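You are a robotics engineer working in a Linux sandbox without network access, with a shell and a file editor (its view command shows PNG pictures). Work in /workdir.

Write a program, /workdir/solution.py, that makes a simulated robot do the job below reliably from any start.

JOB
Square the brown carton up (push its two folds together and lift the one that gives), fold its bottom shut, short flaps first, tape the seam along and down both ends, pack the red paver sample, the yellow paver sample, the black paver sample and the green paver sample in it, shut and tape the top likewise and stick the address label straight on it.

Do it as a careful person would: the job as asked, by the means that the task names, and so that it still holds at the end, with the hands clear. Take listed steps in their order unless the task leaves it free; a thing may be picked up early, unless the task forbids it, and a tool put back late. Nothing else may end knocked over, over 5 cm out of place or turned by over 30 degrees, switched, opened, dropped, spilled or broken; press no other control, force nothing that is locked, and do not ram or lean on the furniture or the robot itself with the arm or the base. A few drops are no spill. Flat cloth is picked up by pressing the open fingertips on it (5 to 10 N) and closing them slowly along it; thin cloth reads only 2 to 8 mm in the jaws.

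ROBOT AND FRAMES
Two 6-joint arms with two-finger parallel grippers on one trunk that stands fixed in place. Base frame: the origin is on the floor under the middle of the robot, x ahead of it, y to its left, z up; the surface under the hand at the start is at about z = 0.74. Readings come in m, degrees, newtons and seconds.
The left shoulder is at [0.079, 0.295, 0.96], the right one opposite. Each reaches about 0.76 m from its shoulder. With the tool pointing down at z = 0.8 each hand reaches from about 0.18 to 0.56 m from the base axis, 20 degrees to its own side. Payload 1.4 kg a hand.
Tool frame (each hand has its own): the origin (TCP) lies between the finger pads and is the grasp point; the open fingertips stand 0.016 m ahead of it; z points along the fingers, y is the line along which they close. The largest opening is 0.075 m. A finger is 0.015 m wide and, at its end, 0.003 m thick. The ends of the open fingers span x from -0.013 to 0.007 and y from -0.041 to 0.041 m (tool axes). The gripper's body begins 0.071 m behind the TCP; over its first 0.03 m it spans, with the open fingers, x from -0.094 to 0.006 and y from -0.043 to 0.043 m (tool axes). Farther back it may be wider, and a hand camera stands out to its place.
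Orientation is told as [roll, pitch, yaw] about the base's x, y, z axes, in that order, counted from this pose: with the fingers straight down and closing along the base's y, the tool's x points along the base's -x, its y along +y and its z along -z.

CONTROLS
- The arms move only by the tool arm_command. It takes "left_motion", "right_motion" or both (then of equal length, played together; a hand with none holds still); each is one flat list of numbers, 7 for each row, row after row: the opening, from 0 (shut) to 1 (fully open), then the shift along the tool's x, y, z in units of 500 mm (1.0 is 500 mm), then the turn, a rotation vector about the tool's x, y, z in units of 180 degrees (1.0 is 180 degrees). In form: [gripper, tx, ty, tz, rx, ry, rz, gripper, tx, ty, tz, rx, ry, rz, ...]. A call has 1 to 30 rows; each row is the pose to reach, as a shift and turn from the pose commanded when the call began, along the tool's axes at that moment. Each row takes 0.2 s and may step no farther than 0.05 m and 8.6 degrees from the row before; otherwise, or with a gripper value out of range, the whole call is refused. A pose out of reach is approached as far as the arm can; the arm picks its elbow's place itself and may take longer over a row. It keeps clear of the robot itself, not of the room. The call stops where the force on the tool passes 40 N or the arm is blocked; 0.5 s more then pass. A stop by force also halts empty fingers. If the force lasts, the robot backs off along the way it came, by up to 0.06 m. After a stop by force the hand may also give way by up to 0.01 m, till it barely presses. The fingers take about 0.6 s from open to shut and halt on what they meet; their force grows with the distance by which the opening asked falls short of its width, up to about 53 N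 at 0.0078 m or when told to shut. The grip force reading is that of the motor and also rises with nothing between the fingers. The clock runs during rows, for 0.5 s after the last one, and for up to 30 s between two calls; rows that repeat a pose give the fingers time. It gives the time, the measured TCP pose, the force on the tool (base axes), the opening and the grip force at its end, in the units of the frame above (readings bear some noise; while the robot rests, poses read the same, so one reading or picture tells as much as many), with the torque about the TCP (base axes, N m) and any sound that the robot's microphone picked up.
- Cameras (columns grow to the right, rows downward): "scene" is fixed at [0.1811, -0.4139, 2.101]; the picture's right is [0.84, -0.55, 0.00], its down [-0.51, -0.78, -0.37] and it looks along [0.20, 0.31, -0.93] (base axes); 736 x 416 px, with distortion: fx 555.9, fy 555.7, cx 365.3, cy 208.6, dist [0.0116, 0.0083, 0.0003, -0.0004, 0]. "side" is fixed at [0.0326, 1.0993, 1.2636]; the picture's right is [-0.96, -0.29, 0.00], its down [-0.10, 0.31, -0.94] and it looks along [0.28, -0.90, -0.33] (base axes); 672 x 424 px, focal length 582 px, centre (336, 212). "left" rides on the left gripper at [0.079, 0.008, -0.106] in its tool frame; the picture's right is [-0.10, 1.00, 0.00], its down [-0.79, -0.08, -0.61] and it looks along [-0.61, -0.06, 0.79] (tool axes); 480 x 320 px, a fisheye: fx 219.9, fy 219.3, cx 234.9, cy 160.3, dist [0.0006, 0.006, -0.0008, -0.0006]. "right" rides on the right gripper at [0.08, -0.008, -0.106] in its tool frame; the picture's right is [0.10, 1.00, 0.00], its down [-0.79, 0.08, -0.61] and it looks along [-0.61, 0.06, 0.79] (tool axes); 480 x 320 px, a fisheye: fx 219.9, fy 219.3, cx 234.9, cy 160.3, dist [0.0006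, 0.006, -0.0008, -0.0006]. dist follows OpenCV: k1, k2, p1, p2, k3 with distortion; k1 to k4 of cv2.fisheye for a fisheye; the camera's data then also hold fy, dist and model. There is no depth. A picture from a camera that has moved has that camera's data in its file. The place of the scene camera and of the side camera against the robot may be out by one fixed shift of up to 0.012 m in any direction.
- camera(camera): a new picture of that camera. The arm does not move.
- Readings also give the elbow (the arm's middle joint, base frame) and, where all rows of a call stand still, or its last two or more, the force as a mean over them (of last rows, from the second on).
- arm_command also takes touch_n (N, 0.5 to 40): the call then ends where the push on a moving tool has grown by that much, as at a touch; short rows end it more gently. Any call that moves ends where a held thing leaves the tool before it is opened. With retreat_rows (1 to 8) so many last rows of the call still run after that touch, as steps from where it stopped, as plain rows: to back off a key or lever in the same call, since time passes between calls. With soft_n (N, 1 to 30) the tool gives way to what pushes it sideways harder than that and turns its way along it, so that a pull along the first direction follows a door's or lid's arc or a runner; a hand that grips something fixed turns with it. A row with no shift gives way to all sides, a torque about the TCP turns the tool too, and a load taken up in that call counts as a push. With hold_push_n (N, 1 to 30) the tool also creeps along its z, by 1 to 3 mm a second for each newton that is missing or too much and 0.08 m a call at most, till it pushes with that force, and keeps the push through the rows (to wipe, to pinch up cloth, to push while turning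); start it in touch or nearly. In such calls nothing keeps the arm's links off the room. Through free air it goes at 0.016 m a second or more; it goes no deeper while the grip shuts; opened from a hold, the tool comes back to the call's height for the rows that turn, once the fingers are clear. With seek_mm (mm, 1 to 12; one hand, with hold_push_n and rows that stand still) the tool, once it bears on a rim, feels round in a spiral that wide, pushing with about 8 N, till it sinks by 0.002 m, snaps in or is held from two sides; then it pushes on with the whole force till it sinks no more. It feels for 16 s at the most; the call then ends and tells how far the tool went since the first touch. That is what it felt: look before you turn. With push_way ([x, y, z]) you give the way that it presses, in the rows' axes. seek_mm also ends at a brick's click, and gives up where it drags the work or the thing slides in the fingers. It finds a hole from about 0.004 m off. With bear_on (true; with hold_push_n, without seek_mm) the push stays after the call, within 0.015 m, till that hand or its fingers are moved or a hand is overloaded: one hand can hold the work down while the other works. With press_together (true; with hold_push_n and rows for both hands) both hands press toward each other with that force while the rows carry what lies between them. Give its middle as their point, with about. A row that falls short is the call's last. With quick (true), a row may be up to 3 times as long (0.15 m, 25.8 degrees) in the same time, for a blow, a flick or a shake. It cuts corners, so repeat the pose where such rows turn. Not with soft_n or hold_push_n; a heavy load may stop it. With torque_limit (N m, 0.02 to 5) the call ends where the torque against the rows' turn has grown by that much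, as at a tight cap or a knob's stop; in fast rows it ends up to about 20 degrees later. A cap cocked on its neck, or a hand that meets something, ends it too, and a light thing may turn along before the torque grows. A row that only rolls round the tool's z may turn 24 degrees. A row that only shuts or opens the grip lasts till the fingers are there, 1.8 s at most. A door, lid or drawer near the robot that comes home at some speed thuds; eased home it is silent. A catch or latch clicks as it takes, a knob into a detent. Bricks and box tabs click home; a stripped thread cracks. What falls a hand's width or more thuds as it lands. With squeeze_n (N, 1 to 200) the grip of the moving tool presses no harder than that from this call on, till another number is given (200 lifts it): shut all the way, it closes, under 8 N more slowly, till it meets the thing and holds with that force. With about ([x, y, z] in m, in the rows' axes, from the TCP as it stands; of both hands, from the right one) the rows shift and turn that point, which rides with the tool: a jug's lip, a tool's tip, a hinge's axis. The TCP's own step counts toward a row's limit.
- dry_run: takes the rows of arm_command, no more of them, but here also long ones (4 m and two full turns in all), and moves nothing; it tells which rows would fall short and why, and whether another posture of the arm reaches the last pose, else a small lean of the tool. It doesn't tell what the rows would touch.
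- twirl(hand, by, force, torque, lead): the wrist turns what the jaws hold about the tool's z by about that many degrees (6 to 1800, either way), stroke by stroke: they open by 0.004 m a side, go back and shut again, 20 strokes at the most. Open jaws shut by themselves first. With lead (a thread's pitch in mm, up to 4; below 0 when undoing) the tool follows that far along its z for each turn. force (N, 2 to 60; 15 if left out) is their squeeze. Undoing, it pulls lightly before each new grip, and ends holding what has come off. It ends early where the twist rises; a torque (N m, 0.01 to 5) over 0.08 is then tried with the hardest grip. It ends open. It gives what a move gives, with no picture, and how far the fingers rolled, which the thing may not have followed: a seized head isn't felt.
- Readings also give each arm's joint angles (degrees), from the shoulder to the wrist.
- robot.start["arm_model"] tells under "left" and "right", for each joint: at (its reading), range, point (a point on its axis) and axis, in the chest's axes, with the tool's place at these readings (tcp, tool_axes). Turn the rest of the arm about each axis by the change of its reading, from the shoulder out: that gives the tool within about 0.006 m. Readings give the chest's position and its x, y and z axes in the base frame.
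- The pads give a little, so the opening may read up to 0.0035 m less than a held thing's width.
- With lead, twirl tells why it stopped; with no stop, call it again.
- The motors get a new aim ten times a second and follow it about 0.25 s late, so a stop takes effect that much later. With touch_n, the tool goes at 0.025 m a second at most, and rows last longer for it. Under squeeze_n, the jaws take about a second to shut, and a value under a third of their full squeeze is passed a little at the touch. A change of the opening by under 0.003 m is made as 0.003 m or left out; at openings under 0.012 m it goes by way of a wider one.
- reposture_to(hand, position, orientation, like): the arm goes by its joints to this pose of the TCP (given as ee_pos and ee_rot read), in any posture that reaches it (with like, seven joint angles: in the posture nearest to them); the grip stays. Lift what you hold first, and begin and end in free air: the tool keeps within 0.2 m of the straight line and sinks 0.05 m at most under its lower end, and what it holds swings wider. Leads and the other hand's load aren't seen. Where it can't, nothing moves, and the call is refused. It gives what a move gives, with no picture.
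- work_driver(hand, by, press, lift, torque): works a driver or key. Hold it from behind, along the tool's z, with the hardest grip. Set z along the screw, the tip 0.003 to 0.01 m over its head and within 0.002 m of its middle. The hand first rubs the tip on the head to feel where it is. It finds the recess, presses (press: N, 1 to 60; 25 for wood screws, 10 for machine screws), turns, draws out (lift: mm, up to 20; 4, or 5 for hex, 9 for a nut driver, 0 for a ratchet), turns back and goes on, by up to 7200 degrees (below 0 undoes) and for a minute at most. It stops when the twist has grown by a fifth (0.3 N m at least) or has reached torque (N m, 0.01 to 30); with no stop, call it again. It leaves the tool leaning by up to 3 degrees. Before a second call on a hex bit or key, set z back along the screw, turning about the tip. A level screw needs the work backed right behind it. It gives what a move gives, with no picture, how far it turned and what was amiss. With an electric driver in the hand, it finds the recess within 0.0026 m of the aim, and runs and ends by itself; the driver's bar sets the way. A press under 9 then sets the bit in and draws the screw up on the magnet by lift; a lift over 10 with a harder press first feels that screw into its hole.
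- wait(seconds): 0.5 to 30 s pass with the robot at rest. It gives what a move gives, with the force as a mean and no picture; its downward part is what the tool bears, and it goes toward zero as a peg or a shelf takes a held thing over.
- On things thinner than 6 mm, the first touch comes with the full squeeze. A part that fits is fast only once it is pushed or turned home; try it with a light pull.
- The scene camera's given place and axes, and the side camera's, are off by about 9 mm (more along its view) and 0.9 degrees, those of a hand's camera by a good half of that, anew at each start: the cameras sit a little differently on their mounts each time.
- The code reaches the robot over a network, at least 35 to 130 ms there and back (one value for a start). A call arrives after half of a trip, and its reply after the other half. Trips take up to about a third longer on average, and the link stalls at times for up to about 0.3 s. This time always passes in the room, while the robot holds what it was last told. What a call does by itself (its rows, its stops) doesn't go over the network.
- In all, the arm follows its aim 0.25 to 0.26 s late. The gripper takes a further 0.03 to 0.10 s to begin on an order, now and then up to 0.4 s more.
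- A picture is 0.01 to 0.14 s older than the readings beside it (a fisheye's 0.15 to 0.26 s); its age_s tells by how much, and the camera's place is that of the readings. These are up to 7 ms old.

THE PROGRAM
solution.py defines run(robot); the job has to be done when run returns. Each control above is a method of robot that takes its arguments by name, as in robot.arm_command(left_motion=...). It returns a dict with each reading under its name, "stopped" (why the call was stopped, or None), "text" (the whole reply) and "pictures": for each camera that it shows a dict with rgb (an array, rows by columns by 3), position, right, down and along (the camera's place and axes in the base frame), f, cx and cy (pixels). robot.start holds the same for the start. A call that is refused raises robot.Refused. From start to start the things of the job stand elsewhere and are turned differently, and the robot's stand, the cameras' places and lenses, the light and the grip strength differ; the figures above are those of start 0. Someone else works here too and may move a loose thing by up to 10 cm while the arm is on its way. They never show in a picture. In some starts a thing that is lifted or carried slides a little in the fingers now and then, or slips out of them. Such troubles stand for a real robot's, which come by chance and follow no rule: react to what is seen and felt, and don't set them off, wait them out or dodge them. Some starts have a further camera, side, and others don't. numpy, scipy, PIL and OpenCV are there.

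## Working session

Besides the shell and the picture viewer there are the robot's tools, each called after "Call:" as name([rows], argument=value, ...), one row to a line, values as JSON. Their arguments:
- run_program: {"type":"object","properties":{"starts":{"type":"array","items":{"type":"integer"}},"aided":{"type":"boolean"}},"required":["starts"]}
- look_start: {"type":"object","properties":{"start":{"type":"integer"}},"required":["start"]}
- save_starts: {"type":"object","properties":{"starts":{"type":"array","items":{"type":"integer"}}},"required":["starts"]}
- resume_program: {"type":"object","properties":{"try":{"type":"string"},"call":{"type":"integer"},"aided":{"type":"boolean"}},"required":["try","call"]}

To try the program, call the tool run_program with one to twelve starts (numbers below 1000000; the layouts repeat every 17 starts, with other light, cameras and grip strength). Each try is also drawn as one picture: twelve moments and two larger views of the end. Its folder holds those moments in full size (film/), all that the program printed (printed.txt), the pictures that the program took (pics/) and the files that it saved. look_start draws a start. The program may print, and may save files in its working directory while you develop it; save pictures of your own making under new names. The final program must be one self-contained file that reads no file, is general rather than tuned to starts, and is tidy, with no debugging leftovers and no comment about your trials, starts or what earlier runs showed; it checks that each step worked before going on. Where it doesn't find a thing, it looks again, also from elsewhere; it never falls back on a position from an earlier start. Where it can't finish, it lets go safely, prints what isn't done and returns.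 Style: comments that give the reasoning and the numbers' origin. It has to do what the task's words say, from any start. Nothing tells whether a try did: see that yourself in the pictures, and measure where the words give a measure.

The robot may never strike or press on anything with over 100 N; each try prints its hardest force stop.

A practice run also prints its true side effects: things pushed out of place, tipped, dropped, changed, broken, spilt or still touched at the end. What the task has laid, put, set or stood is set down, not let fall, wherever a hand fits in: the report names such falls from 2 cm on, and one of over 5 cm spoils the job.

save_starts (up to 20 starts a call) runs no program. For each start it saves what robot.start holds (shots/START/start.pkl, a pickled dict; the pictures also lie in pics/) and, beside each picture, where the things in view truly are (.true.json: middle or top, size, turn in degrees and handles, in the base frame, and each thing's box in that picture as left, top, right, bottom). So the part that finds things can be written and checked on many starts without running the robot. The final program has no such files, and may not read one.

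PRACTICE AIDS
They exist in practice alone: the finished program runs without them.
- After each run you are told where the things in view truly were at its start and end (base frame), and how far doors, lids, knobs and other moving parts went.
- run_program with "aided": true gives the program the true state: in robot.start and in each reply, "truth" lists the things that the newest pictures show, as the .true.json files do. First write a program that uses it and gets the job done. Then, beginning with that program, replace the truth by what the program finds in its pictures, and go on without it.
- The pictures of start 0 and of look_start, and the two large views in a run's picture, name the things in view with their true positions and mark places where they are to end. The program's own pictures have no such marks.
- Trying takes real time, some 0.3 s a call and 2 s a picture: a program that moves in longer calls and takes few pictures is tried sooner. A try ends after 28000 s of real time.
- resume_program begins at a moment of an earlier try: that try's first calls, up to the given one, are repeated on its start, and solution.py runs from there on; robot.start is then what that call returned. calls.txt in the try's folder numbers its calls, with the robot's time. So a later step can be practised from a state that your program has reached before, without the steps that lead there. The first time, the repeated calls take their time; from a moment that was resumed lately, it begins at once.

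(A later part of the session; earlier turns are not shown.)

```bash
cd /workdir; cat dev/shape.py dev/plan.py dev/flaps.py dev/t_top.py dev/dbg.py dev/xh.py; cat solution.py
```

```text
from core import *


def hand_balls(width):
    """The hand as balls (x, y, z, radius) in its tool frame."""
    h = width / 2
    finger = [(-0.003, 0.002, 0.012, 0.004), (-0.004, 0.003, -0.005, 0.006), (-0.002, 0.007, -0.03, 0.007), (-0.025, 0.007, -0.03, 0.007),
              (-0.004, 0.013, -0.06, 0.011), (-0.04, 0.012, -0.055, 0.011), (-0.08, 0.013, -0.07, 0.011)]
    balls = [(x, s * (h + y), z, r) for x, y, z, r in finger for s in (-1, 1)]
    balls += [(x, y, -0.086, 0.015) for x in (-0.009, -0.044, -0.079) for y in (-0.03, 0, 0.03)]
    balls += [(-0.044, 0, -0.125, 0.033), (-0.044, 0, -0.166, 0.042), (0.083, 0, -0.112, 0.02), (0.05, 0, -0.115, 0.01), (0.02, 0, -0.115, 0.012)]
    return np.array(balls)


def placed(T, balls):
    return np.c_[T @ balls[:, :3], balls[:, 3]]


def arm_balls(kin, T, width):
    q = kin.inverse(T)
    if q is None:
        return placed(T, hand_balls(width))
    P = kin.frames(q)[1]
    links = [(*(a + t * (b - a)), 0.042) for a, b in ((P[1], P[2]), (P[2], P[3])) for t in np.linspace(0.15, 1, 6)]
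    return np.r_[placed(T, hand_balls(width)), links]


GUN_BALLS = np.array([(0, 0, z, 0.013) for z in (-0.014, 0.014)] + [(-0.105 + 0.03 * np.cos(a), 0.06 + 0.03 * np.sin(a), 0, 0.03) for a in np.arange(8) * np.pi / 4]
                     + [(x, 0.033, 0, 0.018) for x in np.linspace(-0.28, -0.17, 5)] + [(-0.04, 0.018, z, 0.018) for z in (-0.012, 0.012)])


def between(a, b):
    return (np.linalg.norm(a[:, None, :3] - b[:, :3], axis=-1) - a[:, None, 3] - b[:, 3]).min()


def from_block(balls, T, half):
    d = np.abs(T.inv() @ balls[:, :3]) - half
    return np.linalg.norm(np.maximum(d, 0), axis=1) + np.minimum(d.max(1), 0) - balls[:, 3]


def aim(azimuth, dip, roll=0.0):
    """Tool axes with the fingers pointing toward azimuth, dip degrees below the level; at roll 0 they close level and the camera is below."""
    return rot(Z, azimuth) @ rot(Y, dip - 90) @ DOWN @ rot(Z, roll)


TIP = vec(-0.003, 0, 0.014)


def tip_at(p, R):
    return Pose(np.asarray(p) - R @ TIP, R)
from shape import *

PLATFORM = (Pose((0.02, 0, 0.70)), vec(0.15, 0.6, 0.20))


def body_balls(arm, Q):
    """Centres (postures x balls x 3) and radii of the hand, its load and the two long links."""
    p, R, P, _ = arm.kin.chain(np.atleast_2d(Q) + arm.offset)
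    hand = np.r_[hand_balls(arm.opening * 0.075), getattr(arm, 'carried', np.zeros((0, 4)))]
    t = np.linspace(0.15, 1, 6)[:, None]
    links = [P[:, [i]] + t * (P[:, [i + 1]] - P[:, [i]]) for i in (1, 2)]
    centres = np.concatenate([p[:, None] + hand[:, :3] @ R.transpose(0, 2, 1), *links], 1)
    return arm.base @ centres, np.r_[hand[:, 3], [0.042] * 12]


def clearance(arm, Q, blocks, other=None):
    C, r = body_balls(arm, Q)
    gap = C[..., 2] - TABLE
    for T, half in blocks:
        d = np.abs((C - T.p) @ T.R) - half
        gap = np.minimum(gap, np.linalg.norm(np.maximum(d, 0), axis=-1) + np.minimum(d.max(-1), 0))
    if other:
        D, s = body_balls(other, other.q)
        d2 = (C * C).sum(-1)[..., None] + (D[0] * D[0]).sum(-1) - 2 * C @ D[0].T
        gap = np.minimum(gap, (np.sqrt(np.maximum(d2, 0)) - s).min(-1) - 0.02)
    return (gap - r).min(-1)


def route(arm, T, blocks, other=None, room=0.028):
    """Joint-space corners of a way to T that keeps `room` from everything, less only near its two ends."""
    q0, q1 = arm.joints_for(arm.goal), arm.joints_for(T)
    if q1 is None:
        raise Failed('the %s hand cannot reach %s' % (arm.side, T))
    c0, c1 = clearance(arm, [q0, q1], blocks, other)
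    reach = vec(0.4, 0.45, 0.35, 0.25, 0.2, 0.1) * np.pi / 180      # metres that a degree moves the hand
    far = lambda a, b: np.linalg.norm((a - b) * reach, axis=-1)

    def free(a, b):
        Q = np.linspace(a, b, int(far(a, b) / 0.012) + 2)
        need = np.minimum(room, np.minimum(c0 + 0.15 * far(Q, q0), c1 + 0.15 * far(Q, q1)) - 0.003)
        return (clearance(arm, Q, blocks, other) >= need).all()

    if free(q0, q1):
        return [q1]
    rng = np.random.default_rng(0)
    n = 1200
    V = q0 + np.clip(rng.uniform(-0.3, 1.3, (n, 1)), 0, 1) * (q1 - q0) + rng.normal(0, 1, (n, 6)) * rng.choice([6, 12, 25], (n, 1))
    V = V[((V > np.maximum(arm.kin.LOW, [-999, -999, 22, -999, -999, -999]) + 6) & (V < arm.kin.HIGH - 6)).all(1)]
    V = V[clearance(arm, V, blocks, other) > room]
    V = V[np.argsort(far(V, q0) + far(V, q1))][:250]
    outs, ins = [], []
    for v in V:
        a, b = free(q0, v), free(v, q1)
        if a and b:
            return [v, q1]
        outs += [v] * int(a)
        ins += [v] * int(b)
    pairs = sorted(((a, b) for a in outs for b in ins), key=lambda p: far(q0, p[0]) + far(*p) + far(p[1], q1))
    for a, b in pairs[:300]:
        if free(a, b):
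            return [a, b, q1]
    raise Failed('the %s hand finds no free way to %s' % (arm.side, T))


def way(rig, arm, T, blocks):
    other = rig.left if arm is rig.right else rig.right
    path = []
    for q in route(arm, T, blocks + [PLATFORM], other):
        path += arm.swing(arm.pose_of(q), start=path[-1] if path else None)
    return path[:-1] + [T]


def travel(rig, arm, T, blocks, *then, v=0.1):
    return rig.move({arm: way(rig, arm, T, blocks) + through(T, then, v)})
from plan import *

LONG, WIDE, FLAP = 0.112, 0.0766, 0.075     # half length and half width to the walls' middles; a flap's depth
SIDES = {'right': 0, 'far': 90, 'left': 180, 'near': -90}


def hinge(side, angle, H):
    """Frame on a flap's hinge, z up the flap; at angle 0 (standing) it has the box's axes."""
    turn = Pose(R=rot(Z, SIDES[side]))
    return turn @ Pose((LONG if side in ('left', 'right') else WIDE, 0, H), rot(Y, -angle)) @ turn.inv()


def on_flap(side, angle, H, radius, across, R, off=0.004):
    """Hand with its tip on the outer face of a flap, and the direction in which it pushes."""
    F, out = hinge(side, angle, H), rot(Z, SIDES[side]) @ X
    return tip_at(F @ (off * out + across * np.abs(np.cross(Z, out)) + radius * Z), R), -F.R @ out


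def pinch(side, angle, H, radius=0.05):
    return hinge(side, angle, H) @ Pose((-0.06, 0, radius), aim(0, 50))


def fork(H, tilt, rise=0.0):
    return Pose((0, -0.072, H - 0.007), rot(X, -tilt)) @ tip_at((-0.074, -0.006, rise), aim(0, 38))


def straddle(H, y=0.0, rise=0.0):
    return tip_at((-0.07, y, H + 0.008 + rise), aim(0, 45))


def on_near_flap(H, rise, y=-0.034):
    return tip_at((0.04, y, H + 0.008 + rise), aim(95, 55))
from xh import *
from flaps import *
def close(rig, B, H, blk, see):
    L, R = rig.arms
    P = lambda T, f=0 * Z: pushing(B @ T, B.R @ np.asarray(f, float), TIP)
    def F(side, a, r, w, R3, f=0, off=0.004):
        T, n = on_flap(side, a, H, r, w, R3, off); return P(T, f * n)
    L.opening, R.opening = 0.6, 0
    travel(rig, L, P(pinch('near', 0, H, 0.11)), blk, P(pinch('near', 0, H))); rig.grip(L, 0); say(state(L))
    R1, R2 = aim(120, 60, 25), aim(90, 60, 0)
    travel(rig, R, F('right', 0, 0.055, -0.04, R1, off=0.035), blk)
    rig.go(R, *[F('right', a, 0.055, -0.04, R1, f) for a, f in ((0, 0), (15, 1), (30, 2), (45, 2), (60, 2), (75, 2))], v=0.05); see('r75')
    rig.go(R, F('right', 50, 0.055, -0.04, R1), F('right', 25, 0.06, -0.04, R1, off=0.01), v=0.08)
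    rig.go(R, F('right', 25, 0.055, 0.035, R2, off=0.015), v=0.1)
    rig.go(R, *[F('right', a, r, 0.035, R2, f) for a, r, f in ((40, 0.05, 0), (60, 0.048, 2), (80, 0.045, 3), (99, 0.04, 5))], v=0.05); see('r99')
    def fk(a, r, f=0, off=0.004, y=-0.078):
        T, n = on_flap('left', a, H, r, y, aim(0, 38), off); return P(T, f * n)
    rig.grip(L, 0.45)
    rig.go(L, P(pinch('near', 0, H, 0.11)), fk(0, 0.11, off=0.03), fk(0, 0.055, off=0.02), v=0.12); see('f0')
    rig.go(L, fk(0, 0.055), fk(15, 0.052, 1), fk(30, 0.05, 2), fk(50, 0.047, 2), v=0.05); see('f50')
    rig.grip(L, 0.17)
    rig.go(L, fk(70, 0.042, 2), P(fork(H, 0, 0.008), -3 * Z), P(fork(H, 0), -5 * Z), v=0.05); see('down')
    rig.go(L, P(fork(H, 30), -6 * Z), w=15); see('t30')
    rig.go(R, F('right', 80, 0.045, 0.035, R2), F('right', 80, 0.045, 0.035, R2).shifted(0, 0, 0.10), v=0.12)
    rig.go(L, P(fork(H, 48), -6 * Z), w=15)
    rig.go(R, P(on_near_flap(H, 0.085, -0.045)), P(on_near_flap(H, 0.055)), v=0.12); see('over')
    rig.go(R, P(on_near_flap(H, 0.025), -5 * Z), v=0.04); see('press')
    rig.grip(L, 0.25)
    rig.go(L, P(fork(H, 48, 0.022)), P(fork(H, 48, 0.037)).along(0, 0, -0.07), v=0.07)
    rig.go(R, P(on_near_flap(H, 0.012), -8 * Z), P(on_near_flap(H, -0.002, -0.03), -13 * Z), v=0.04); see('n90')
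    checkpoint('near', rig)
    if R.at.p[2] - R.goal.p[2] > 0.015: return False
    pin = lambda a, r=0.05, f=0: pushing(B @ pinch('far', a, H, r), -f * Z, 0 * Z)
    L.opening = 0.7
    rig.go(L, L.goal.shifted(0, 0, 0.04), pin(0, 0.12), pin(0), v=0.12); rig.grip(L, 0); say(state(L))
    if L.width < 0.001: return False
    rig.go(L, pin(10, f=3), pin(30, f=3), pin(50, f=3), pin(70, f=3), w=18); see('f70')
    rig.go(L, pin(50), pin(37)); rig.grip(L, 0.3); rig.go(L, pin(37, 0.11))
    L.opening = 0.6
    st = lambda y, z, fy=0, f=0: P(straddle(H, y, z), vec(0, -fy, -f))
    rig.go(L, st(0.022, 0.085), st(0.022, 0.055), v=0.1)
    rig.go(L, st(0.018, 0.042, 1.5, 2), st(0.004, 0.025, 2.5, 6), st(0, 0.01, 1, 9), st(0, 0, 0, 12), v=0.04); see('shut')
    rig.move({R: R.line(R.goal.along(0, 0, -0.08), v=0.1), L: L.line(st(0, 0, 0, 17))}); see('alone')
    return True
"""Development helpers: logging, picture saving, checkpoints."""
import pickle, time, os, traceback
import cv2, numpy as np
np.set_printoptions(precision=3, suppress=True, linewidth=200)
S = dict(n=0, t=0.0, truth=None, t0=time.time(), npic=0, tag='')
def say(*a):
    with open('log.txt', 'a') as f: print(f"[{S['n']}|{S['t']:.0f}]", *a, file=f)
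class Spy:
    def __init__(self, robot):
        self._r = robot; self.start = robot.start; self.Refused = robot.Refused; S['truth'] = robot.start.get('truth')
    def __getattr__(self, name):
        def f(**kw):
            r = getattr(self._r, name)(**kw); S['n'] += 1
            S['t'] = r.get('time_s', S['t']); S['truth'] = r.get('truth', S['truth']); S['last'] = r
            odd = [f'{k}: {v}' for k, v in r.items() if k not in ('text', 'truth', 'pictures', 'time_s', 'taken') and v and not any(w in k for w in ('mean force', 'stops so far', 'stopped in', '_ee_', '_ft_', '_grip_w', '_grasp_f', 'joint', 'elbow', 'chest'))]
            if odd: say('ODD', name, odd)
            with open('trace.txt', 'a') as g: print(S['n'], name, {k: v for k, v in kw.items() if 'motion' not in k}, r['text'].replace('\n', '; '), file=g)
            for c, p in r.get('pictures', {}).items():
                n = f"p{S['n']:03d}_{S['tag']}_{c}"
                cv2.imwrite(n + '.png', p['rgb'][..., ::-1])
                pickle.dump(({k: v for k, v in p.items() if k != 'rgb'}, S['truth']), open(n + '.pk', 'wb'))
            return r
        return f
def snap(rig, tag, *cams):
    S['tag'] = tag
    out = [rig.look(c) for c in cams or ('scene', 'side')]
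    S['tag'] = ''
    return out
def thing(name):
    t = [t for t in S['truth'] or [] if t['name'] == name]
    return t[0] if t else None
def angles():
    return ' '.join(f"{''.join(w[0] for w in t['name'].split()[2:])if 'back b' not in t['name'] else 'Kbf'}={t['now']:.0f}".replace('btf', 'Ktf') for t in sorted(S['truth'] or [], key=lambda t: t['name'][-8:]) if 'now' in t)
def carton():
    t = thing('brown carton'); i = thing('brown carton inside')
    return f"carton {t and (t['centre'], t['yaw'], t['tilt'])} in {i and (i.get('top', i.get('centre')), i['yaw'])} | {angles()}"
def state(a):
    return f"{a.side[0]} at{a.at} err{((a.at.p - a.goal.p) * 1000).round(1)} {a.at.gap(a.goal)[1]:.1f}d F{a.force.round(0)} w{a.width * 1000:.1f}"
def checkpoint(name, obj):
    rig = obj if hasattr(obj, 'robot') else obj.rig
    r, rig.robot = rig.robot, None
    pickle.dump((S['n'], obj), open(f'ck_{name}.pkl', 'wb')); rig.robot = r
    say('checkpoint', name, 'call', S['n'], 'real', round(time.time() - S['t0']))
def restore(run, name, robot):
    S['n'], obj = pickle.load(open(f'/workdir/runs/{run}/ck_{name}.pkl', 'rb'))
    rig = obj if hasattr(obj, 'robot') else obj.rig
    rig.robot = robot; S['obj'] = obj
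    return obj
def guarded(f):
    def run(robot):
        try: f(Spy(robot))
        except Exception:
            say(traceback.format_exc()[-900:]); print(traceback.format_exc()[-200:])
            if 'obj' in S: checkpoint('crash', S['obj'])
        say('end real', round(time.time() - S['t0']))
    return run
def cam_pose(arm, eye, target, free=lambda T: True):
    """A reachable hand pose whose camera sits at eye and sees target in the upper middle of its picture."""
    from kin import Pose, unit, rot, X, Z
    best = None
    z = unit(np.asarray(target) - eye)
    x0 = unit(np.cross(z, Z + 0.01 * X))
    for a in range(0, 360, 10):
        x = rot(z, a) @ x0
        for tilt in (10, 20):
            C = Pose(eye, np.column_stack([x, np.cross(z, x), z])).turned(x, -tilt)
            T = C @ arm.mount.inv()
            if arm.margin(T) > 2 and free(T):
                s = min(arm.margin(T), 10) - abs(arm.joints_for(T)[5]) * 0.02
                if best is None or s > best[0]: best = s, T

def torques(a):
    """Joint deflection (deg) and joint torque from the reported wrench."""
    q = a.kin.inverse(a.cmd)
    return (a.q - q), a.kin.jacobian(a.q).T @ np.r_[a.force, a.torque]

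def wall():
    t = [t['now'] if 'back wall' not in t['name'] else 180 - t['now'] for t in S['truth'] if 'wall' in t['name'] and 'now' in t]
    c = thing('brown carton')
    return t and round(t[0], 1), c and (c['centre'], c['yaw'], c['tilt'])
def truth_blocks(T=None):
    from kin import Pose, rot, Z
    return [(t['name'], Pose(t['centre'], rot(Z, t['yaw'])), np.array(t['size']) / 2) for t in T or S['truth'] if 'size' in t and 'centre' in t and 'carton' not in t['name']]
def clear(arm, T, blocks):
    from shape import arm_balls, from_block
    b = arm_balls(arm.kin, T, arm.opening * 0.075)
    return min((round(float(from_block(b, P, h).min()), 3), n) for n, P, h in blocks), int(arm.margin(T))
"""experiment helpers"""
from plan import *
from dbg import *
def body():
    a, b = (thing('brown carton ' + k) for k in ('left wall', 'right wall'))
    if not (a and b): return None
    a, b = a['centre'], b['centre']; d = np.subtract(b, a); c = (np.add(a, b)) / 2
    return Pose((c[0], c[1], 0.74), rot(Z, np.degrees(np.arctan2(d[1], d[0]))))
def bs():
    b = body()
    return b and '(%.3f %.3f %.0f)' % (b.p[0], b.p[1], np.degrees(np.arctan2(b.R[1, 0], b.R[0, 0])))
def arc(B, H, n, a, R3, r=0.05, w=0.0, off=0.005, f=0.0):
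    d = 0.11 if n % 180 == 0 else 0.075
    P = Pose(R=rot(Z, n)) @ Pose((d, 0, H), rot(Y, -a))
    return pushing(B @ tip_at(P @ vec(off, w, r), R3), B.R @ P.R @ vec(-f, 0, 0), TIP)
def rel(B, a):
    return f"{a.side[0]} tip{(B.inv() @ (a.at @ TIP) * 1000).round()} err{(B.R.T @ (a.at.p - a.goal.p) * 1000).round()} F{(B.R.T @ a.force).round()}"
def flap(n, a, H):
    d = 0.11 if n % 180 == 0 else 0.075
    return Pose(R=rot(Z, n)) @ Pose((d, 0, H), rot(Y, -a)) @ Pose(R=rot(Z, -n))
GRIP_B = Pose((-0.178, 0.033, -0.004), rot(Y, -20) @ rot(Z, 180) @ DOWN)
GUN_UP = np.column_stack([-Z, X, -Y])
def gun_at(B, x, z, lean, fx=0, fz=0, y=0, grip=GRIP_B):
    return pushing(B @ Pose((x, y, z), rot(Y, -lean) @ GUN_UP) @ grip, B.R @ vec(fx, 0, fz), grip.inv().p)
def gun_rel(B, R, grip=GRIP_B):
    G = B.inv() @ R.at @ grip.inv(); w = np.degrees(rotvec(G.R @ GUN_UP.T))
    return f"roller{(G.p * 1000).round()} lean {-w[1]:.0f} roll {w[0]:.0f} yaw {w[2]:.0f} F{(B.R.T @ R.force).round()}"
def extra():
    return [{k: v for k, v in t.items() if k != 'box'} for t in S['truth'] or [] if 'tape' in t['name'] or 'strip' in t['name']]
import sys
sys.path.insert(0, '/workdir/dev')
from t_top import *
@guarded
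def run(robot):
    rig = restore('051_start9', 'packed', robot); L, R = rig.arms; rig.heard = ''
    B = Pose((0.399, -0.116, 0.74), rot(Z, -53.5)); H = 0.098
    blk = [(B @ Pose((0, 0, (H + 0.075) / 2)), vec(0.115, 0.08, (H + 0.075) / 2))]
    def see(tag, cam='left'):
        snap(rig, tag, cam); say(tag, rel(B, L), rel(B, R), ' '.join(a for a in angles().split() if 'tf' in a), bs())
    if close(rig, B, H, blk, see):
        checkpoint('shut', rig)
```

```bash
cd /workdir; for r in 016 026 030 042 044 045 046 050 051; do echo "=== $r"; cat runs/${r}_start9/solution.py | grep -v "^import\|^sys"; done; cat dev/x_stand.py
```

```text
=== 016
from shape import *
from dbg import *
@guarded
def run(robot):
    rig = restore('015_start9', 'slid', robot); L, R = rig.arms
    F = Pose((0.414, -0.094, 0.74), rot(Z, -76))
    RL = Pose(R=aim(0, 52, -90)); RR = Pose(R=aim(90, 68, 0))
    L.opening = R.opening = 0
    l = lambda s, h, f=0: pushing(F @ tip_at(vec(-0.11 + s, 0, h), RL.R), F.R @ vec(f, 0, -(2 + 0.1 * f if f else 0)), TIP)
    r = lambda s, h, f=0: pushing(F @ tip_at(vec(0.26 + s, 0, h), RR.R), F.R @ vec(-f, 0, 0), TIP)
    tip = lambda a: (F.inv() @ (a.at @ TIP) * 1000).round(1)
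    say(L.margin(l(-0.02, 0.1)), R.margin(r(0.02, 0.06)))
    rig.move({L: L.swing(l(-0.025, 0.1)), R: R.swing(r(0.025, 0.06))})
    rig.move({L: L.line(l(-0.025, 0.002), v=0.1), R: R.line(r(0.025, 0.003), v=0.1)}); say(state(L), state(R))
    rig.move({L: L.line(l(-0.004, 0.002), l(-0.004, 0.002, 3), v=0.04), R: R.line(r(0.005, 0.003), r(0.005, 0.003, 3), v=0.04)}); say(tip(L), tip(R))
    F0, F1 = F, Pose((0.41, -0.09, 0.74), rot(Z, -85)); pl, pr = [], []
    for F in steps(F0, F1, 0.05, 8):
        pl.append(l(-0.004, 0.003, 3)); pr.append(r(0.005, 0.004, 3))
    rig.move({L: pl, R: pr}); say(tip(L), tip(R))
    for f, up in ((8, 0.018), (24, 0.018)):
        rig.move({L: L.line(l(-0.004, 0.002, f), v=0.04), R: R.line(r(0.005, up, f), v=0.04)})
        say(f, up, tip(L), tip(R), L.force, R.force)
    snap(rig, 'pop', 'right'); say(wall())
    arc = lambda th, f: r(0.005 - 0.15 * (1 - np.cos(np.radians(th))), 0.15 * np.sin(np.radians(th)) - 0.002, f)
    for th, f in ((15, 12), (30, 5), (50, 3), (70, 2), (90, 2)):
        rig.move({L: L.line(l(-0.004, 0.002, f), v=0.04), R: R.line(arc(th - 10, f + 2), arc(th, f), v=0.06)})
        snap(rig, 'arc', 'right'); say(th, f, tip(L), tip(R), (R.at.p - R.goal.p).round(4), L.force, R.force, wall())
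    rig.go(R, arc(70, 0), arc(50, 0), arc(35, 0), arc(35, 0).shifted(0, -0.03, 0.03), v=0.08)
    snap(rig, 'free', 'right', 'side', 'scene'); say(wall())
    checkpoint('pop', rig)
    th0 = wall()[0] if wall()[0] else 46
    R.opening = 0.8; RV = rot(Y, 18) @ aim(90, 68, 0)
    def vee(th, f=0, out=0.0, up=0.0):
        t = np.radians(th); corner = vec(0.11 + 0.15 * np.cos(t) + 0.003 + out, 0, 0.008 + 0.15 * np.sin(t) + up)
        a = vec(-0.003, 0.031, 0.015); a = a if (RV @ a)[0] < 0 else a * [1, -1, 1]
        return pushing(F @ Pose(corner - vec(0.06, 0, 0) - RV @ a, RV), F.R @ vec(-1.5 if f else 0, 0, -f), TIP)
    rig.go(R, R.goal.shifted(0, 0, 0.06)); rig.go(R, vee(th0, 0, 0.02, 0.05), vee(th0, 0, 0.02, 0.004), vee(th0, 0, 0, 0.004), v=0.08)
    rig.go(R, *[vee(t, 0, 0, 0.002) for t in np.linspace(th0, 88, 6)], vee(92, 6), v=0.06); snap(rig, 'vee', 'side', 'right'); say(state(R), wall())
    rig.go(L, l(-0.03, 0.004), l(-0.12, 0.15))
    for th in (105, 120, 135):
        rig.go(R, vee(th - 7, 4), vee(th, 3), v=0.05); snap(rig, 'over', 'right'); say(th, state(R), wall())
    snap(rig, 'over', 'side')
    rig.go(R, vee(120, 1), vee(105, 1), vee(90, 0, 0, 0.003), vee(85, 0, 0.02, 0.04), v=0.06)
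    snap(rig, 'free', 'right', 'side'); say(wall()); rig.park(); snap(rig, 'free', 'scene'); say(carton())
    checkpoint('sq', rig)
=== 026
from shape import *
from dbg import *
def body():
    a, b = (thing('brown carton ' + k) for k in ('left wall', 'right wall'))
    if not (a and b): return None
    a, b = a['centre'], b['centre']; d = np.subtract(b, a); c = (np.add(a, b)) / 2
    return Pose((c[0], c[1], 0.74), rot(Z, np.degrees(np.arctan2(d[1], d[0]))))
@guarded
def run(robot):
    rig = restore('016_start9', 'pop', robot); L, R = rig.arms
    F = Pose((0.41, -0.09, 0.74), rot(Z, -85)); th0 = 32
    l = lambda s, h, f=0: pushing(F @ tip_at(vec(-0.11 + s, 0, h), aim(0, 52, -90)), F.R @ vec(f, 0, -(2 + 0.1 * f if f else 0)), TIP)
    R.opening = 0.8; RV = rot(Y, 18) @ aim(90, 68, 0)
    def vee(th, f=0, out=0.0, up=0.0):
        t = np.radians(th); corner = vec(0.11 + 0.15 * np.cos(t) + 0.003 + out, 0, 0.008 + 0.15 * np.sin(t) + up)
        a = vec(-0.003, 0.031, 0.015); a = a if (RV @ a)[0] < 0 else a * [1, -1, 1]
        return pushing(F @ Pose(corner - vec(0.06, 0, 0) - RV @ a, RV), F.R @ vec(-1.5 if f else 0, 0, -f), TIP)
    rig.go(R, R.goal.shifted(0, 0, 0.06)); rig.go(R, vee(th0, 0, 0.02, 0.05), vee(th0, 0, 0.02, 0.004), vee(th0, 0, 0, 0.004), v=0.08)
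    rig.go(R, *[vee(t, 0, 0, 0.002) for t in np.linspace(th0, 88, 6)], vee(92, 6), v=0.08)
    rig.go(L, l(-0.03, 0.004), l(-0.16, 0.17))
    rig.go(R, *[vee(t, 3) for t in np.linspace(100, 148, 6)], v=0.07); snap(rig, 'over', 'right'); say(state(R), wall())
    rig.go(R, vee(135, 1), vee(120, 1), vee(105, 1), vee(92, 0, 0, 0.003), vee(88, 0, 0.02, 0.04), v=0.08)
    rig.jump(R, R.pose_of(vec(-20, -10, 80, 70, 90, 0)))
    snap(rig, 'free', 'left'); say(wall())
    c = thing('brown carton')
    B0 = Pose((*c['centre'][:2], 0.74), rot(Z, c['yaw'])).along(0.075 * np.cos(np.radians(wall()[0])), 0, 0) if c else Pose((0.413, -0.074, 0.74), rot(Z, -84))
    B1 = Pose((0.43, -0.11, 0.74), rot(Z, -60))
    def hand(ph, pitch, bend=None, lift=0.0):
        a = np.radians(ph); bend = pitch - ph if bend is None else bend
        B = B0.toward(B1, ph / 90).shifted(0, 0, 0.077 * np.cos(a) + 0.123 * np.sin(a) + lift)
        p = rot(X, -ph) @ (vec(-0.035, -0.048, 0.075) + rot(X, -bend) @ vec(0, -0.055, 0))
        return B @ Pose(p, rot(X, -pitch) @ rot(Z, -50) @ aim(90, 0, 90))
    L.opening = 0.8
    T = hand(0, 30, 0, 0.008)
    rig.jump(L, T.along(0, 0, -0.07).shifted(0, 0, 0.03)); rig.go(L, T.along(0, 0, -0.06), T, v=0.1)
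    L.opening = 0.3; rig.go(L, hand(0, 30, 18), v=0.05)
    L.opening = 0; rig.go(L, hand(0, 30), v=0.03)
    rig.go(L, hand(15, 42), hand(30, 55, lift=0.005), hand(45, 66, lift=0.01), hand(60, 77, lift=0.01), hand(75, 88, lift=0.015), hand(90, 97, lift=0.025), hand(90, 90, lift=0.008), v=0.1); say(state(L))
    snap(rig, 'down', 'left'); B = body(); say(B, angles())
    checkpoint('stood', rig)
    H = 0.171
    def arc(n, a, R3, r=0.052, w=0.0, off=0.005, f=0.0):
        d = 0.11 if n % 180 == 0 else 0.075
        P = Pose(R=rot(Z, n)) @ Pose((d, 0, H), rot(Y, -a))
        return pushing(B @ tip_at(P @ vec(off, w, r), R3), B.R @ P.R @ vec(-f, 0, 0), TIP)
    def short(arm, n, R0, R1):
        mix = lambda a: Pose(R=R0).toward(Pose(R=R1), np.clip((a - 60) / 60, 0, 1)).R
        arm.opening = 0
        rig.jump(arm, arc(n, 0, R0, 0.10, off=0.035)); rig.go(arm, arc(n, 0, R0, off=0.03), v=0.1)
        rig.go(arm, *[arc(n, a, mix(a), f=min(a, 60) / 20) for a in range(0, 141, 14)], v=0.06); say(state(arm))
        snap(rig, 'deep', arm.side, 'side'); say(angles(), body())
        rig.go(arm, *[arc(n, a, mix(a)) for a in (120, 100, 80)], arc(n, 70, R0).shifted(0, 0, 0.09), v=0.1)
        snap(rig, 'free', arm.side); say(angles(), body())
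    short(R, 0, aim(105, 65, -15), aim(120, 75, -30))
    G = B @ Pose((0.04, -0.075, H + 0.055), rot(X, 12) @ aim(0, 85, 0))
    R.opening = 0.5; rig.go(R, G.along(0, 0, -0.05)); rig.go(R, G, v=0.1); rig.grip(R, 0); say(state(R))
    rig.grip(L, 0.4); rig.go(L, L.goal.along(0, 0, -0.07))
    short(L, 180, aim(0, 55, 0), aim(15, 66, 15))
    snap(rig, 'shorts', 'side', 'scene')
    checkpoint('shorts', rig)
=== 030
from xh import *
@guarded
def run(robot):
    rig = restore('029_start9', 'one', robot); L, R = rig.arms
    B = Pose((0.412, -0.083, 0.74), rot(Z, -60.5)); H = 0.171
    A = lambda *a, **k: arc(B, H, *a, **k)
    def see(tag, cam='left'):
        snap(rig, tag, cam); say(tag, rel(B, L), rel(B, R), angles(), bs())
    RR = aim(125, 75, 35); RD = aim(120, 75, -15)
    rig.go(R, A(0, 90, RR, 0.05, -0.04, f=3), v=0.04); see('90')
    rig.go(R, A(0, 60, RR, 0.05, -0.04), A(0, 25, RR, 0.05, -0.04), v=0.05); see('rel90')
    rig.go(R, A(0, 30, RD, 0.04), *[A(0, a, RD, 0.037, f=4.5) for a in (60, 75, 90, 105, 120, 135)], v=0.05); see('135')
    rig.go(R, *[A(0, a, RD, 0.037) for a in (120, 100, 80, 60)], A(0, 50, RD, 0.04).shifted(0, 0, 0.04), v=0.06); see('rel135')
    RB = rot(X, 30) @ aim(180, 68, 180); R.opening = 0.8
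    back = lambda off, f=0: pushing(B @ tip_at(vec(0.11 + off, 0, H - 0.025), RB), B.R @ vec(-f, 0, 0), TIP)
    rig.go(R, R.goal.shifted(B.R @ vec(0.05, 0, 0.02))); rig.jump(R, back(0.04).shifted(0, 0, 0.06)); rig.go(R, back(0.025), back(0.008), v=0.08)
    RL = aim(0, 48, 0); RE = aim(15, 70, 15)
    rig.grip(L, 0.3); rig.go(L, L.goal.shifted(0, 0, 0.05), v=0.1); L.opening = 0
    rig.go(L, A(180, 0, RL, 0.11, off=0.03), A(180, 0, RL, 0.055, off=0.02), v=0.15); see('l0', 'right')
    rig.move({L: L.line(A(180, 0, RL, 0.055, f=1.5), A(180, 10, RL, 0.055, f=4), A(180, 25, RL, 0.055, f=4.5), v=0.04), R: R.line(back(0.005, 4.5), v=0.04)}); see('l25', 'right')
    rig.move({L: L.line(A(180, 45, RL, 0.05, f=4), A(180, 60, RL, 0.05, f=3.5), v=0.04), R: R.line(back(0.005, 1.5), v=0.04)}); see('l60', 'right')
    rig.move({L: L.line(A(180, 75, RE, 0.04, f=4), A(180, 90, RE, 0.04, f=4), v=0.04), R: R.line(back(0.02), v=0.04)}); see('l90', 'right')
    rig.go(L, *[A(180, a, RE, 0.037, f=4.5) for a in (105, 120, 135)], v=0.05); see('l135', 'right')
    rig.go(L, *[A(180, a, RE, 0.037) for a in (120, 100, 80, 60)], A(180, 50, RE, 0.04).shifted(0, 0, 0.06), v=0.06); see('lrel', 'right')
    rig.go(R, R.goal.shifted(0, 0, 0.08))
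    checkpoint('shorts', rig)
=== 042
from xh import *
@guarded
def run(robot):
    rig = restore('041_start9', 'both', robot); L, R = rig.arms
    B = Pose((0.383, -0.042, 0.74), rot(Z, -56)); H = 0.175
    blk = [(B @ Pose((0, 0, 0.09)), vec(0.115, 0.08, 0.09))]
    def see(tag, *cam):
        snap(rig, tag, *cam); say(tag, rel(B, L), gun_rel(B, R), angles(), bs())
    L.opening = 0.6; RS = aim(0, 45, 0)
    def straddle(y, z, fy=0, f=0): return pushing(B @ tip_at(vec(-0.07, y, H + 0.004 + z), RS), B.R @ vec(0, -fy, -f), TIP)
    rig.go(L, straddle(0.022, 0.085), straddle(0.022, 0.055), v=0.1)
    rig.go(L, straddle(0.018, 0.042, 1.5, 2), straddle(0.004, 0.025, 2.5, 6), straddle(0, 0.01, 1, 9), straddle(0, 0, 0, 12), v=0.04); see('shut', 'left')
    rig.move({R: R.line(R.goal.along(0, 0, -0.08), v=0.1), L: L.line(straddle(0, 0, 0, 16))}); see('alone', 'left')
    G = Pose((0.5551, -0.4893, 0.769), rot(Z, 50.4)); R.opening = 0.7
    travel(rig, R, (G @ GRIP_B).along(0, 0, -0.08), blk, G @ GRIP_B); rig.trim(R); R.bias *= 0
    rig.grip(R, 0, rows=5); say(state(R)); R.load = (0.4, GRIP_B.inv() @ vec(-0.12, 0.045, 0)); R.carried = placed(GRIP_B.inv(), GUN_BALLS)
    rig.go(R, R.goal.shifted(0, 0, 0.1), v=0.08)
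    travel(rig, R, gun_at(B, 0.16, H - 0.04, 3), blk); rig.trim(R); see('ready', 'side', 'scene', 'right'); say(extra())
    checkpoint('ready', rig)
    rig.go(R, gun_at(B, 0.127, H - 0.04, 3), gun_at(B, 0.125, H - 0.04, 3, fx=-4), v=0.04); see('touch', 'side', 'right'); say(extra())
    rig.go(R, gun_at(B, 0.125, H - 0.01, 3, fx=-4, fz=1), v=0.03); see('up', 'right'); say(extra())
    rig.go(R, gun_at(B, 0.122, H + 0.008, 6, fx=-4, fz=1), gun_at(B, 0.113, H + 0.014, 10, fx=-3, fz=-2), gun_at(B, 0.09, H + 0.012, 15, fx=-2, fz=-6), v=0.03); see('edge', 'side', 'right'); say(extra())
    rig.go(R, gun_at(B, 0.03, H + 0.012, 15, fx=-2, fz=-8), v=0.04); see('mid', 'side', 'scene', 'right'); say(extra())
    checkpoint('mid', rig)
=== 044
from xh import *
@guarded
def run(robot):
    rig = restore('042_start9', 'mid', robot); L, R = rig.arms
    B = Pose((0.383, -0.044, 0.74), rot(Z, -56)); H = 0.171
    blk = [(B @ Pose((0, 0, 0.09)), vec(0.115, 0.08, 0.09))]
    def see(tag, *cam):
        snap(rig, tag, *cam); say(tag, gun_rel(B, R), angles(), bs(), thing('brown carton') and thing('brown carton')['centre'])
    rig.go(L, Pose(L.goal.p, L.goal.R), L.goal.along(0, 0, -0.05), v=0.08)
    T = L.pose_of(vec(-5, 22, 92, 78, 42, -105))
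    travel(rig, L, T, blk); see('view', 'left')
    g = lambda *a, **k: gun_at(B, *a, **k)
    rig.go(R, g(-0.05, H + 0.012, 25, fx=-0.5, fz=-6), g(-0.105, H + 0.012, 40, fx=-0.5, fz=-5), v=0.04); see('end', 'left')
    rig.go(R, g(-0.12, H + 0.011, 45, fz=-1), g(-0.128, H, 48, fx=-0.3), g(-0.128, H - 0.02, 48, fz=-0.5), v=0.025); see('over', 'left')
    rig.go(R, g(-0.128, H - 0.055, 48, fz=-0.5), v=0.025); see('down', 'left', 'side')
    checkpoint('down', rig)
    for l, x in ((35, -0.129), (25, -0.133), (15, -0.138), (5, -0.142)):
        rig.go(R, g(x, H - 0.055, l, fz=-0.5), v=0.025, w=10); see('cut%d' % l, 'left')
    rig.go(R, g(-0.17, H - 0.06, 10), v=0.025); see('off', 'left', 'side'); say(extra())
=== 045
from xh import *
@guarded
def run(robot):
    rig = restore('044_start9', 'down', robot); L, R = rig.arms; S['n'] = 250
    R.read(robot.start); B = Pose((0.383, -0.044, 0.74), rot(Z, -56)); H = 0.171
    g = lambda *a, **k: gun_at(B, *a, **k)
    R.goal = g(-0.17, H - 0.06, 10); R.cmd = R.motor_rows([R.goal], 1)[-1]
    rig.go(R, g(-0.2, H - 0.05, 15), g(-0.2, H + 0.06, 20), v=0.08)
    B = Pose((0.391, -0.057, 0.74), rot(Z, -55))
    blk = [(B @ Pose((0, 0, 0.09)), vec(0.13, 0.08, 0.09))]
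    travel(rig, R, g(0.3, H + 0.06, 10, y=-0.05), blk)
    snap(rig, 'done', 'left', 'side', 'scene'); say(bs(), extra(), [t['name'] for t in S['truth']])
    checkpoint('taped', rig)
    for eye, tg in (((-0.25, 0.08, 0.28), (-0.1, 0, 0.14)), ((0.0, 0.02, 0.42), (0, 0, 0.17))):
        T = cam_pose(L, B @ vec(*eye), B @ vec(*tg), lambda T: clearance(L, [L.joints_for(T)], blk + [PLATFORM], R)[0] > 0.03)
        if T: travel(rig, L, T, blk); snap(rig, 'look', 'left')
=== 046
from xh import *
@guarded
def run(robot):
    rig = restore('045_start9', 'taped', robot); L, R = rig.arms
    B = Pose((0.390, -0.057, 0.74), rot(Z, -55)); H = 0.171
    blk = [(B @ Pose((0, 0, 0.09)), vec(0.12, 0.08, 0.09))]
    G = Pose((0.5551, -0.4893, 0.769), rot(Z, 50.4)); T = G @ GRIP_B
    travel(rig, R, T.shifted(0, 0, 0.08), blk, T.shifted(0, 0, 0.003), v=0.06); say(state(R))
    R.load = (0, 0 * Z); R.carried = np.zeros((0, 4)); R.bias *= 0; rig.go(R, T); rig.grip(R, 0.7); rig.go(R, R.goal.along(0, 0, -0.08), v=0.1)
    RR = aim(135, 35, 45); R.opening = 0; L.opening = 0.6
    def pair(B, z, ph, off=0, f=0):
        return (pushing(B @ Pose((0, 0, z), rot(X, ph)) @ tip_at((-0.116 - off, 0, 0), aim(0, 35, 0)), B.R @ vec(f, 0, 0), TIP),
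                pushing(B @ tip_at((0.116 + off, 0, z), RR), B.R @ vec(-f, 0, 0), TIP))
    def see(tag, B, *cams):
        snap(rig, tag, *cams); t = thing('brown carton'); say(tag, rel(B, L), rel(B, R), t and (t['centre'], t['yaw'], t['tilt']))
    TL, TR = pair(B, 0.112, 25, 0.03)
    travel(rig, R, TR, blk); snap(rig, 'leg', 'right'); travel(rig, L, TL, blk)
    checkpoint('f0', rig)
    B2 = Pose((0.43, -0.10, 0.74), rot(Z, -55))
    rig.both(pair(B, 0.112, 25, 0.002), pair(B, 0.112, 25, 0, 7), v=0.04); see('sq', B, 'side')
    rig.both(pair(B, 0.135, 25, 0, 7), pair(B2, 0.155, -10, 0, 7), v=0.06, w=20); see('mid', B2, 'side')
    rig.both(pair(B2, 0.15, -40, 0, 7), pair(B2, 0.12, -65, 0, 7), pair(B2, 0.078, -65, 0, 7), v=0.06, w=20); see('down', B2, 'side', 'left')
    rig.both(pair(B2, 0.078, -65, 0, 0), pair(B2, 0.078, -65, 0.025), v=0.05); see('free', B2, 'right')
    rig.both(pair(B2, 0.078, 25, 0.025))
    rig.both(pair(B2, 0.078, 25, 0.002), pair(B2, 0.078, 25, 0, 7), v=0.04); see('sq2', B2, 'side')
    rig.both(pair(B2, 0.10, 25, 0, 7), pair(B2, 0.125, -10, 0, 7), pair(B2, 0.12, -40, 0, 7), pair(B2, 0.10, -65, 0, 7), pair(B2, 0.061, -65, 0, 7), v=0.06, w=20); see('down2', B2, 'side')
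    rig.both(pair(B2, 0.061, -65, 0, 0), pair(B2, 0.07, -65, 0.03), v=0.05); see('free2', B2, 'side', 'left', 'right'); say(angles(), bs())
    checkpoint('upright', rig)
=== 050
from xh import *
@guarded
def run(robot):
    rig = restore('046_start9', 'f0', robot); L, R = rig.arms
    B = Pose((0.390, -0.057, 0.74), rot(Z, -55)); H = 0.171
    blk = [(B @ Pose((0, 0, 0.09)), vec(0.12, 0.08, 0.09))]
    RR = aim(135, 40, 50); RL = aim(12, 50, -95); R.opening = 0; L.opening = 0
    def pair(B, z, y, off=0, f=0):
        return (pushing(B @ tip_at((-0.116 - off, y, z), RL), B.R @ vec(f, 0, 0), TIP),
                pushing(B @ tip_at((0.116 + off, y, z), RR), B.R @ vec(-f, 0, 0), TIP))
    def see(tag, B, *cams):
        snap(rig, tag, *cams); t = thing('brown carton'); l, r = thing('brown carton left wall'), thing('brown carton right wall')
        say(tag, rel(B, L), rel(B, R), t and (t['yaw'], t['tilt']), [(1000 * (B.inv() @ u['centre'])).round() for u in (t, l, r) if u])
    B2 = Pose((0.43, -0.10, 0.74), rot(Z, -55))
    y = -0.007; F = 8; z = 0.093
    travel(rig, L, pair(B, z, y, 0.03)[0], blk)
    rig.both(pair(B, z, y, 0.015)); rig.trim(L, R)
    checkpoint('f1', rig)
    rig.both(pair(B, z, y, 0.002), pair(B, z, y, 0, F), v=0.04); see('sq', B, 'side')
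    rig.both(pair(B, 0.115, y, 0, F), v=0.03); see('up1', B, 'side')
    rig.both(pair(B, 0.14, y, 0, F), v=0.03); see('up2', B, 'side')
    for i in range(3): rig.call('wait', seconds=0.5); see('w', B, 'side')
    rig.both(pair(B2, 0.14, y, 0, F), v=0.06); see('mid', B2, 'side')
    rig.both(pair(B2, 0.078, y, 0, F), v=0.04); see('down', B2, 'side')
    rig.both(pair(B2, 0.078, y, 0, 0), pair(B2, 0.08, y, 0.03), v=0.05); see('free', B2, 'side', 'scene'); say(angles(), bs())
    checkpoint('upright', rig)
=== 051
from xh import *
@guarded
def run(robot):
    rig = restore('050_start9', 'upright', robot); L, R = rig.arms
    B = Pose((0.402, -0.114, 0.74), rot(Z, -54))
    box = lambda: [(B @ Pose((0, 0, 0.088)), vec(0.115, 0.08, 0.088))]
    feeder = [(Pose((0.545, 0.22, 0.78)), vec(0.075, 0.062, 0.04))]
    pav = [Pose((x, y, 0.7575), rot(Z, w + 90)) for x, y, w in ((0.312, 0.151, -53), (0.422, 0.204, -15), (0.299, 0.344, 126), (0.493, 0.338, -121))]
    half = vec(0.0375, 0.0225, 0.0175)
    travel(rig, R, R.pose_of(PARK), box())
    for i, (s, layer) in enumerate(((1, 0), (-1, 0), (1, 1), (-1, 1))):
        P = pav[i]; blocks = box() + feeder + [(Q, half) for Q in pav[i + 1:]]
        L.opening = 0.9; opts = []
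        for az in (0, 180):
            for d in (52, 60, 68, 76):
                G = Pose((0, 0, 0.008), aim(az, d)); T = P @ G
                if min(L.margin(T), L.margin(T.shifted(0, 0, 0.06))) < 5: continue
                b = body_balls(L, L.joints_for(T)); balls = np.c_[b[0][0], b[1]]
                c = min(from_block(balls, Q, h).min() for Q, h in blocks + [PLATFORM])
                opts.append((min(c, 0.012) - d * 1e-4, az, d, c))
        _, az, d, c = max(opts); say('pick', i, az, d, round(c, 3))
        T = P @ Pose((0, 0, 0.008), aim(az, d))
        travel(rig, L, T.shifted(0, 0, 0.05), blocks + [(P, half)]); rig.trim(L)
        rig.go(L, T, v=0.08); rig.trim(L); rig.grip(L, 0.0, rows=4)
        L.opening = 0; L.load = (0.27, 0 * Z); say(state(L))
        rig.go(L, T.shifted(0, 0, 0.06), v=0.1); say(state(L))
        L.carried = np.array([(*(T.inv() @ (P @ vec(x, 0, 0))), 0.03) for x in (-0.02, 0.02)])
        dp = min(d, 56); z0 = 0.008 + 0.035 * layer + 0.0255 + 0.006 + 0.035 * np.sin(np.radians(d - dp))
        at = lambda y, z, t, dip=dp: B @ Pose((0.058, s * y, z), rot(X, s * t) @ aim(0, dip))
        travel(rig, L, at(0, 0.225, 0, 46), blocks); rig.trim(L); snap(rig, 'above%d' % i, 'left')
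        rig.go(L, at(0, 0.17, 0, 50), at(0.005, 0.135, 3), at(0.036, z0 + 0.04, 16), v=0.08); rig.trim(L); say(rel(B, L))
        stop = rig.go(L, at(0.036, z0, 16), v=0.05); say(stop, rel(B, L)); snap(rig, 'set%d' % i, 'left', 'scene')
        L.load = (0, 0 * Z); L.carried = np.zeros((0, 4)); rig.grip(L, 0.7, rows=4)
        rig.go(L, at(0.03, z0 + 0.04, 16), at(0.005, 0.135, 3), at(0, 0.17, 0, 50), at(0, 0.225, 0, 46), v=0.1)
        snap(rig, 'out%d' % i, 'left'); say(bs(), angles(), [((1000 * (B.inv() @ t['centre'])).round(), t['yaw'], t['tilt']) for t in S['truth'] if 'paver' in t['name'] and t['centre'][1] < 0])
        b = body()
        if b: B = Pose(b.p + (0, 0.002, 0), rot(Z, thing('brown carton')['yaw']) if thing('brown carton') else B.R)
    checkpoint('packed', rig)
import sys
sys.path.insert(0, '/workdir/dev')
from shape import *
from dbg import *
def pose():
    t = {k: thing('brown carton ' + k) for k in ('left wall', 'right wall', 'back wall', 'left top flap', 'left bottom flap')}
    return ' '.join(f"{''.join(w[0] for w in k.split())}{v['centre']}" for k, v in t.items() if v), angles()
@guarded
def run(robot):
    rig = restore('016_start9', 'sq', robot); L, R = rig.arms
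    B0 = Pose((0.413, -0.074, 0.74), rot(Z, -84)).along(0.011, 0, 0)
    B1 = Pose((0.43, -0.11, 0.74), rot(Z, -60))
    def hand(ph, pitch, bend=None, lift=0.0):
        a = np.radians(ph); bend = pitch - ph if bend is None else bend
        B = B0.toward(B1, ph / 90).shifted(0, 0, 0.077 * np.cos(a) + 0.123 * np.sin(a) + lift)
        p = rot(X, -ph) @ (vec(-0.035, -0.048, 0.075) + rot(X, -bend) @ vec(0, -0.055, 0))
        return B @ Pose(p, rot(X, -pitch) @ rot(Z, -50) @ aim(90, 0, 90))
    L.opening = 0.8
    T = hand(0, 30, 0, 0.008)
    rig.jump(L, T.along(0, 0, -0.07).shifted(0, 0, 0.03)); rig.go(L, T.along(0, 0, -0.06), T, v=0.1); say(state(L))
    snap(rig, 'in', 'side', 'left')
    L.opening = 0.3; rig.go(L, hand(0, 30, 18), v=0.05)
    L.opening = 0; rig.go(L, hand(0, 30), v=0.03); say(state(L))
    snap(rig, 'grip', 'side', 'left'); say(pose())
    rig.go(L, hand(15, 42), hand(30, 55, lift=0.005), hand(45, 66, lift=0.01), hand(60, 77, lift=0.01), v=0.1); say(state(L))
    snap(rig, 'mid', 'side', 'left'); say(pose())
    rig.go(L, hand(75, 88, lift=0.015), hand(90, 97, lift=0.025), hand(90, 90, lift=0), v=0.08); say(state(L))
    snap(rig, 'down', 'side', 'left'); say(pose())
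    rig.grip(L, 0.4); rig.go(L, L.goal.along(0, 0, -0.08))
    snap(rig, 'free', 'left'); say(pose())
    rig.park(); snap(rig, 'stood'); say(carton())
    checkpoint('stood', rig)
```

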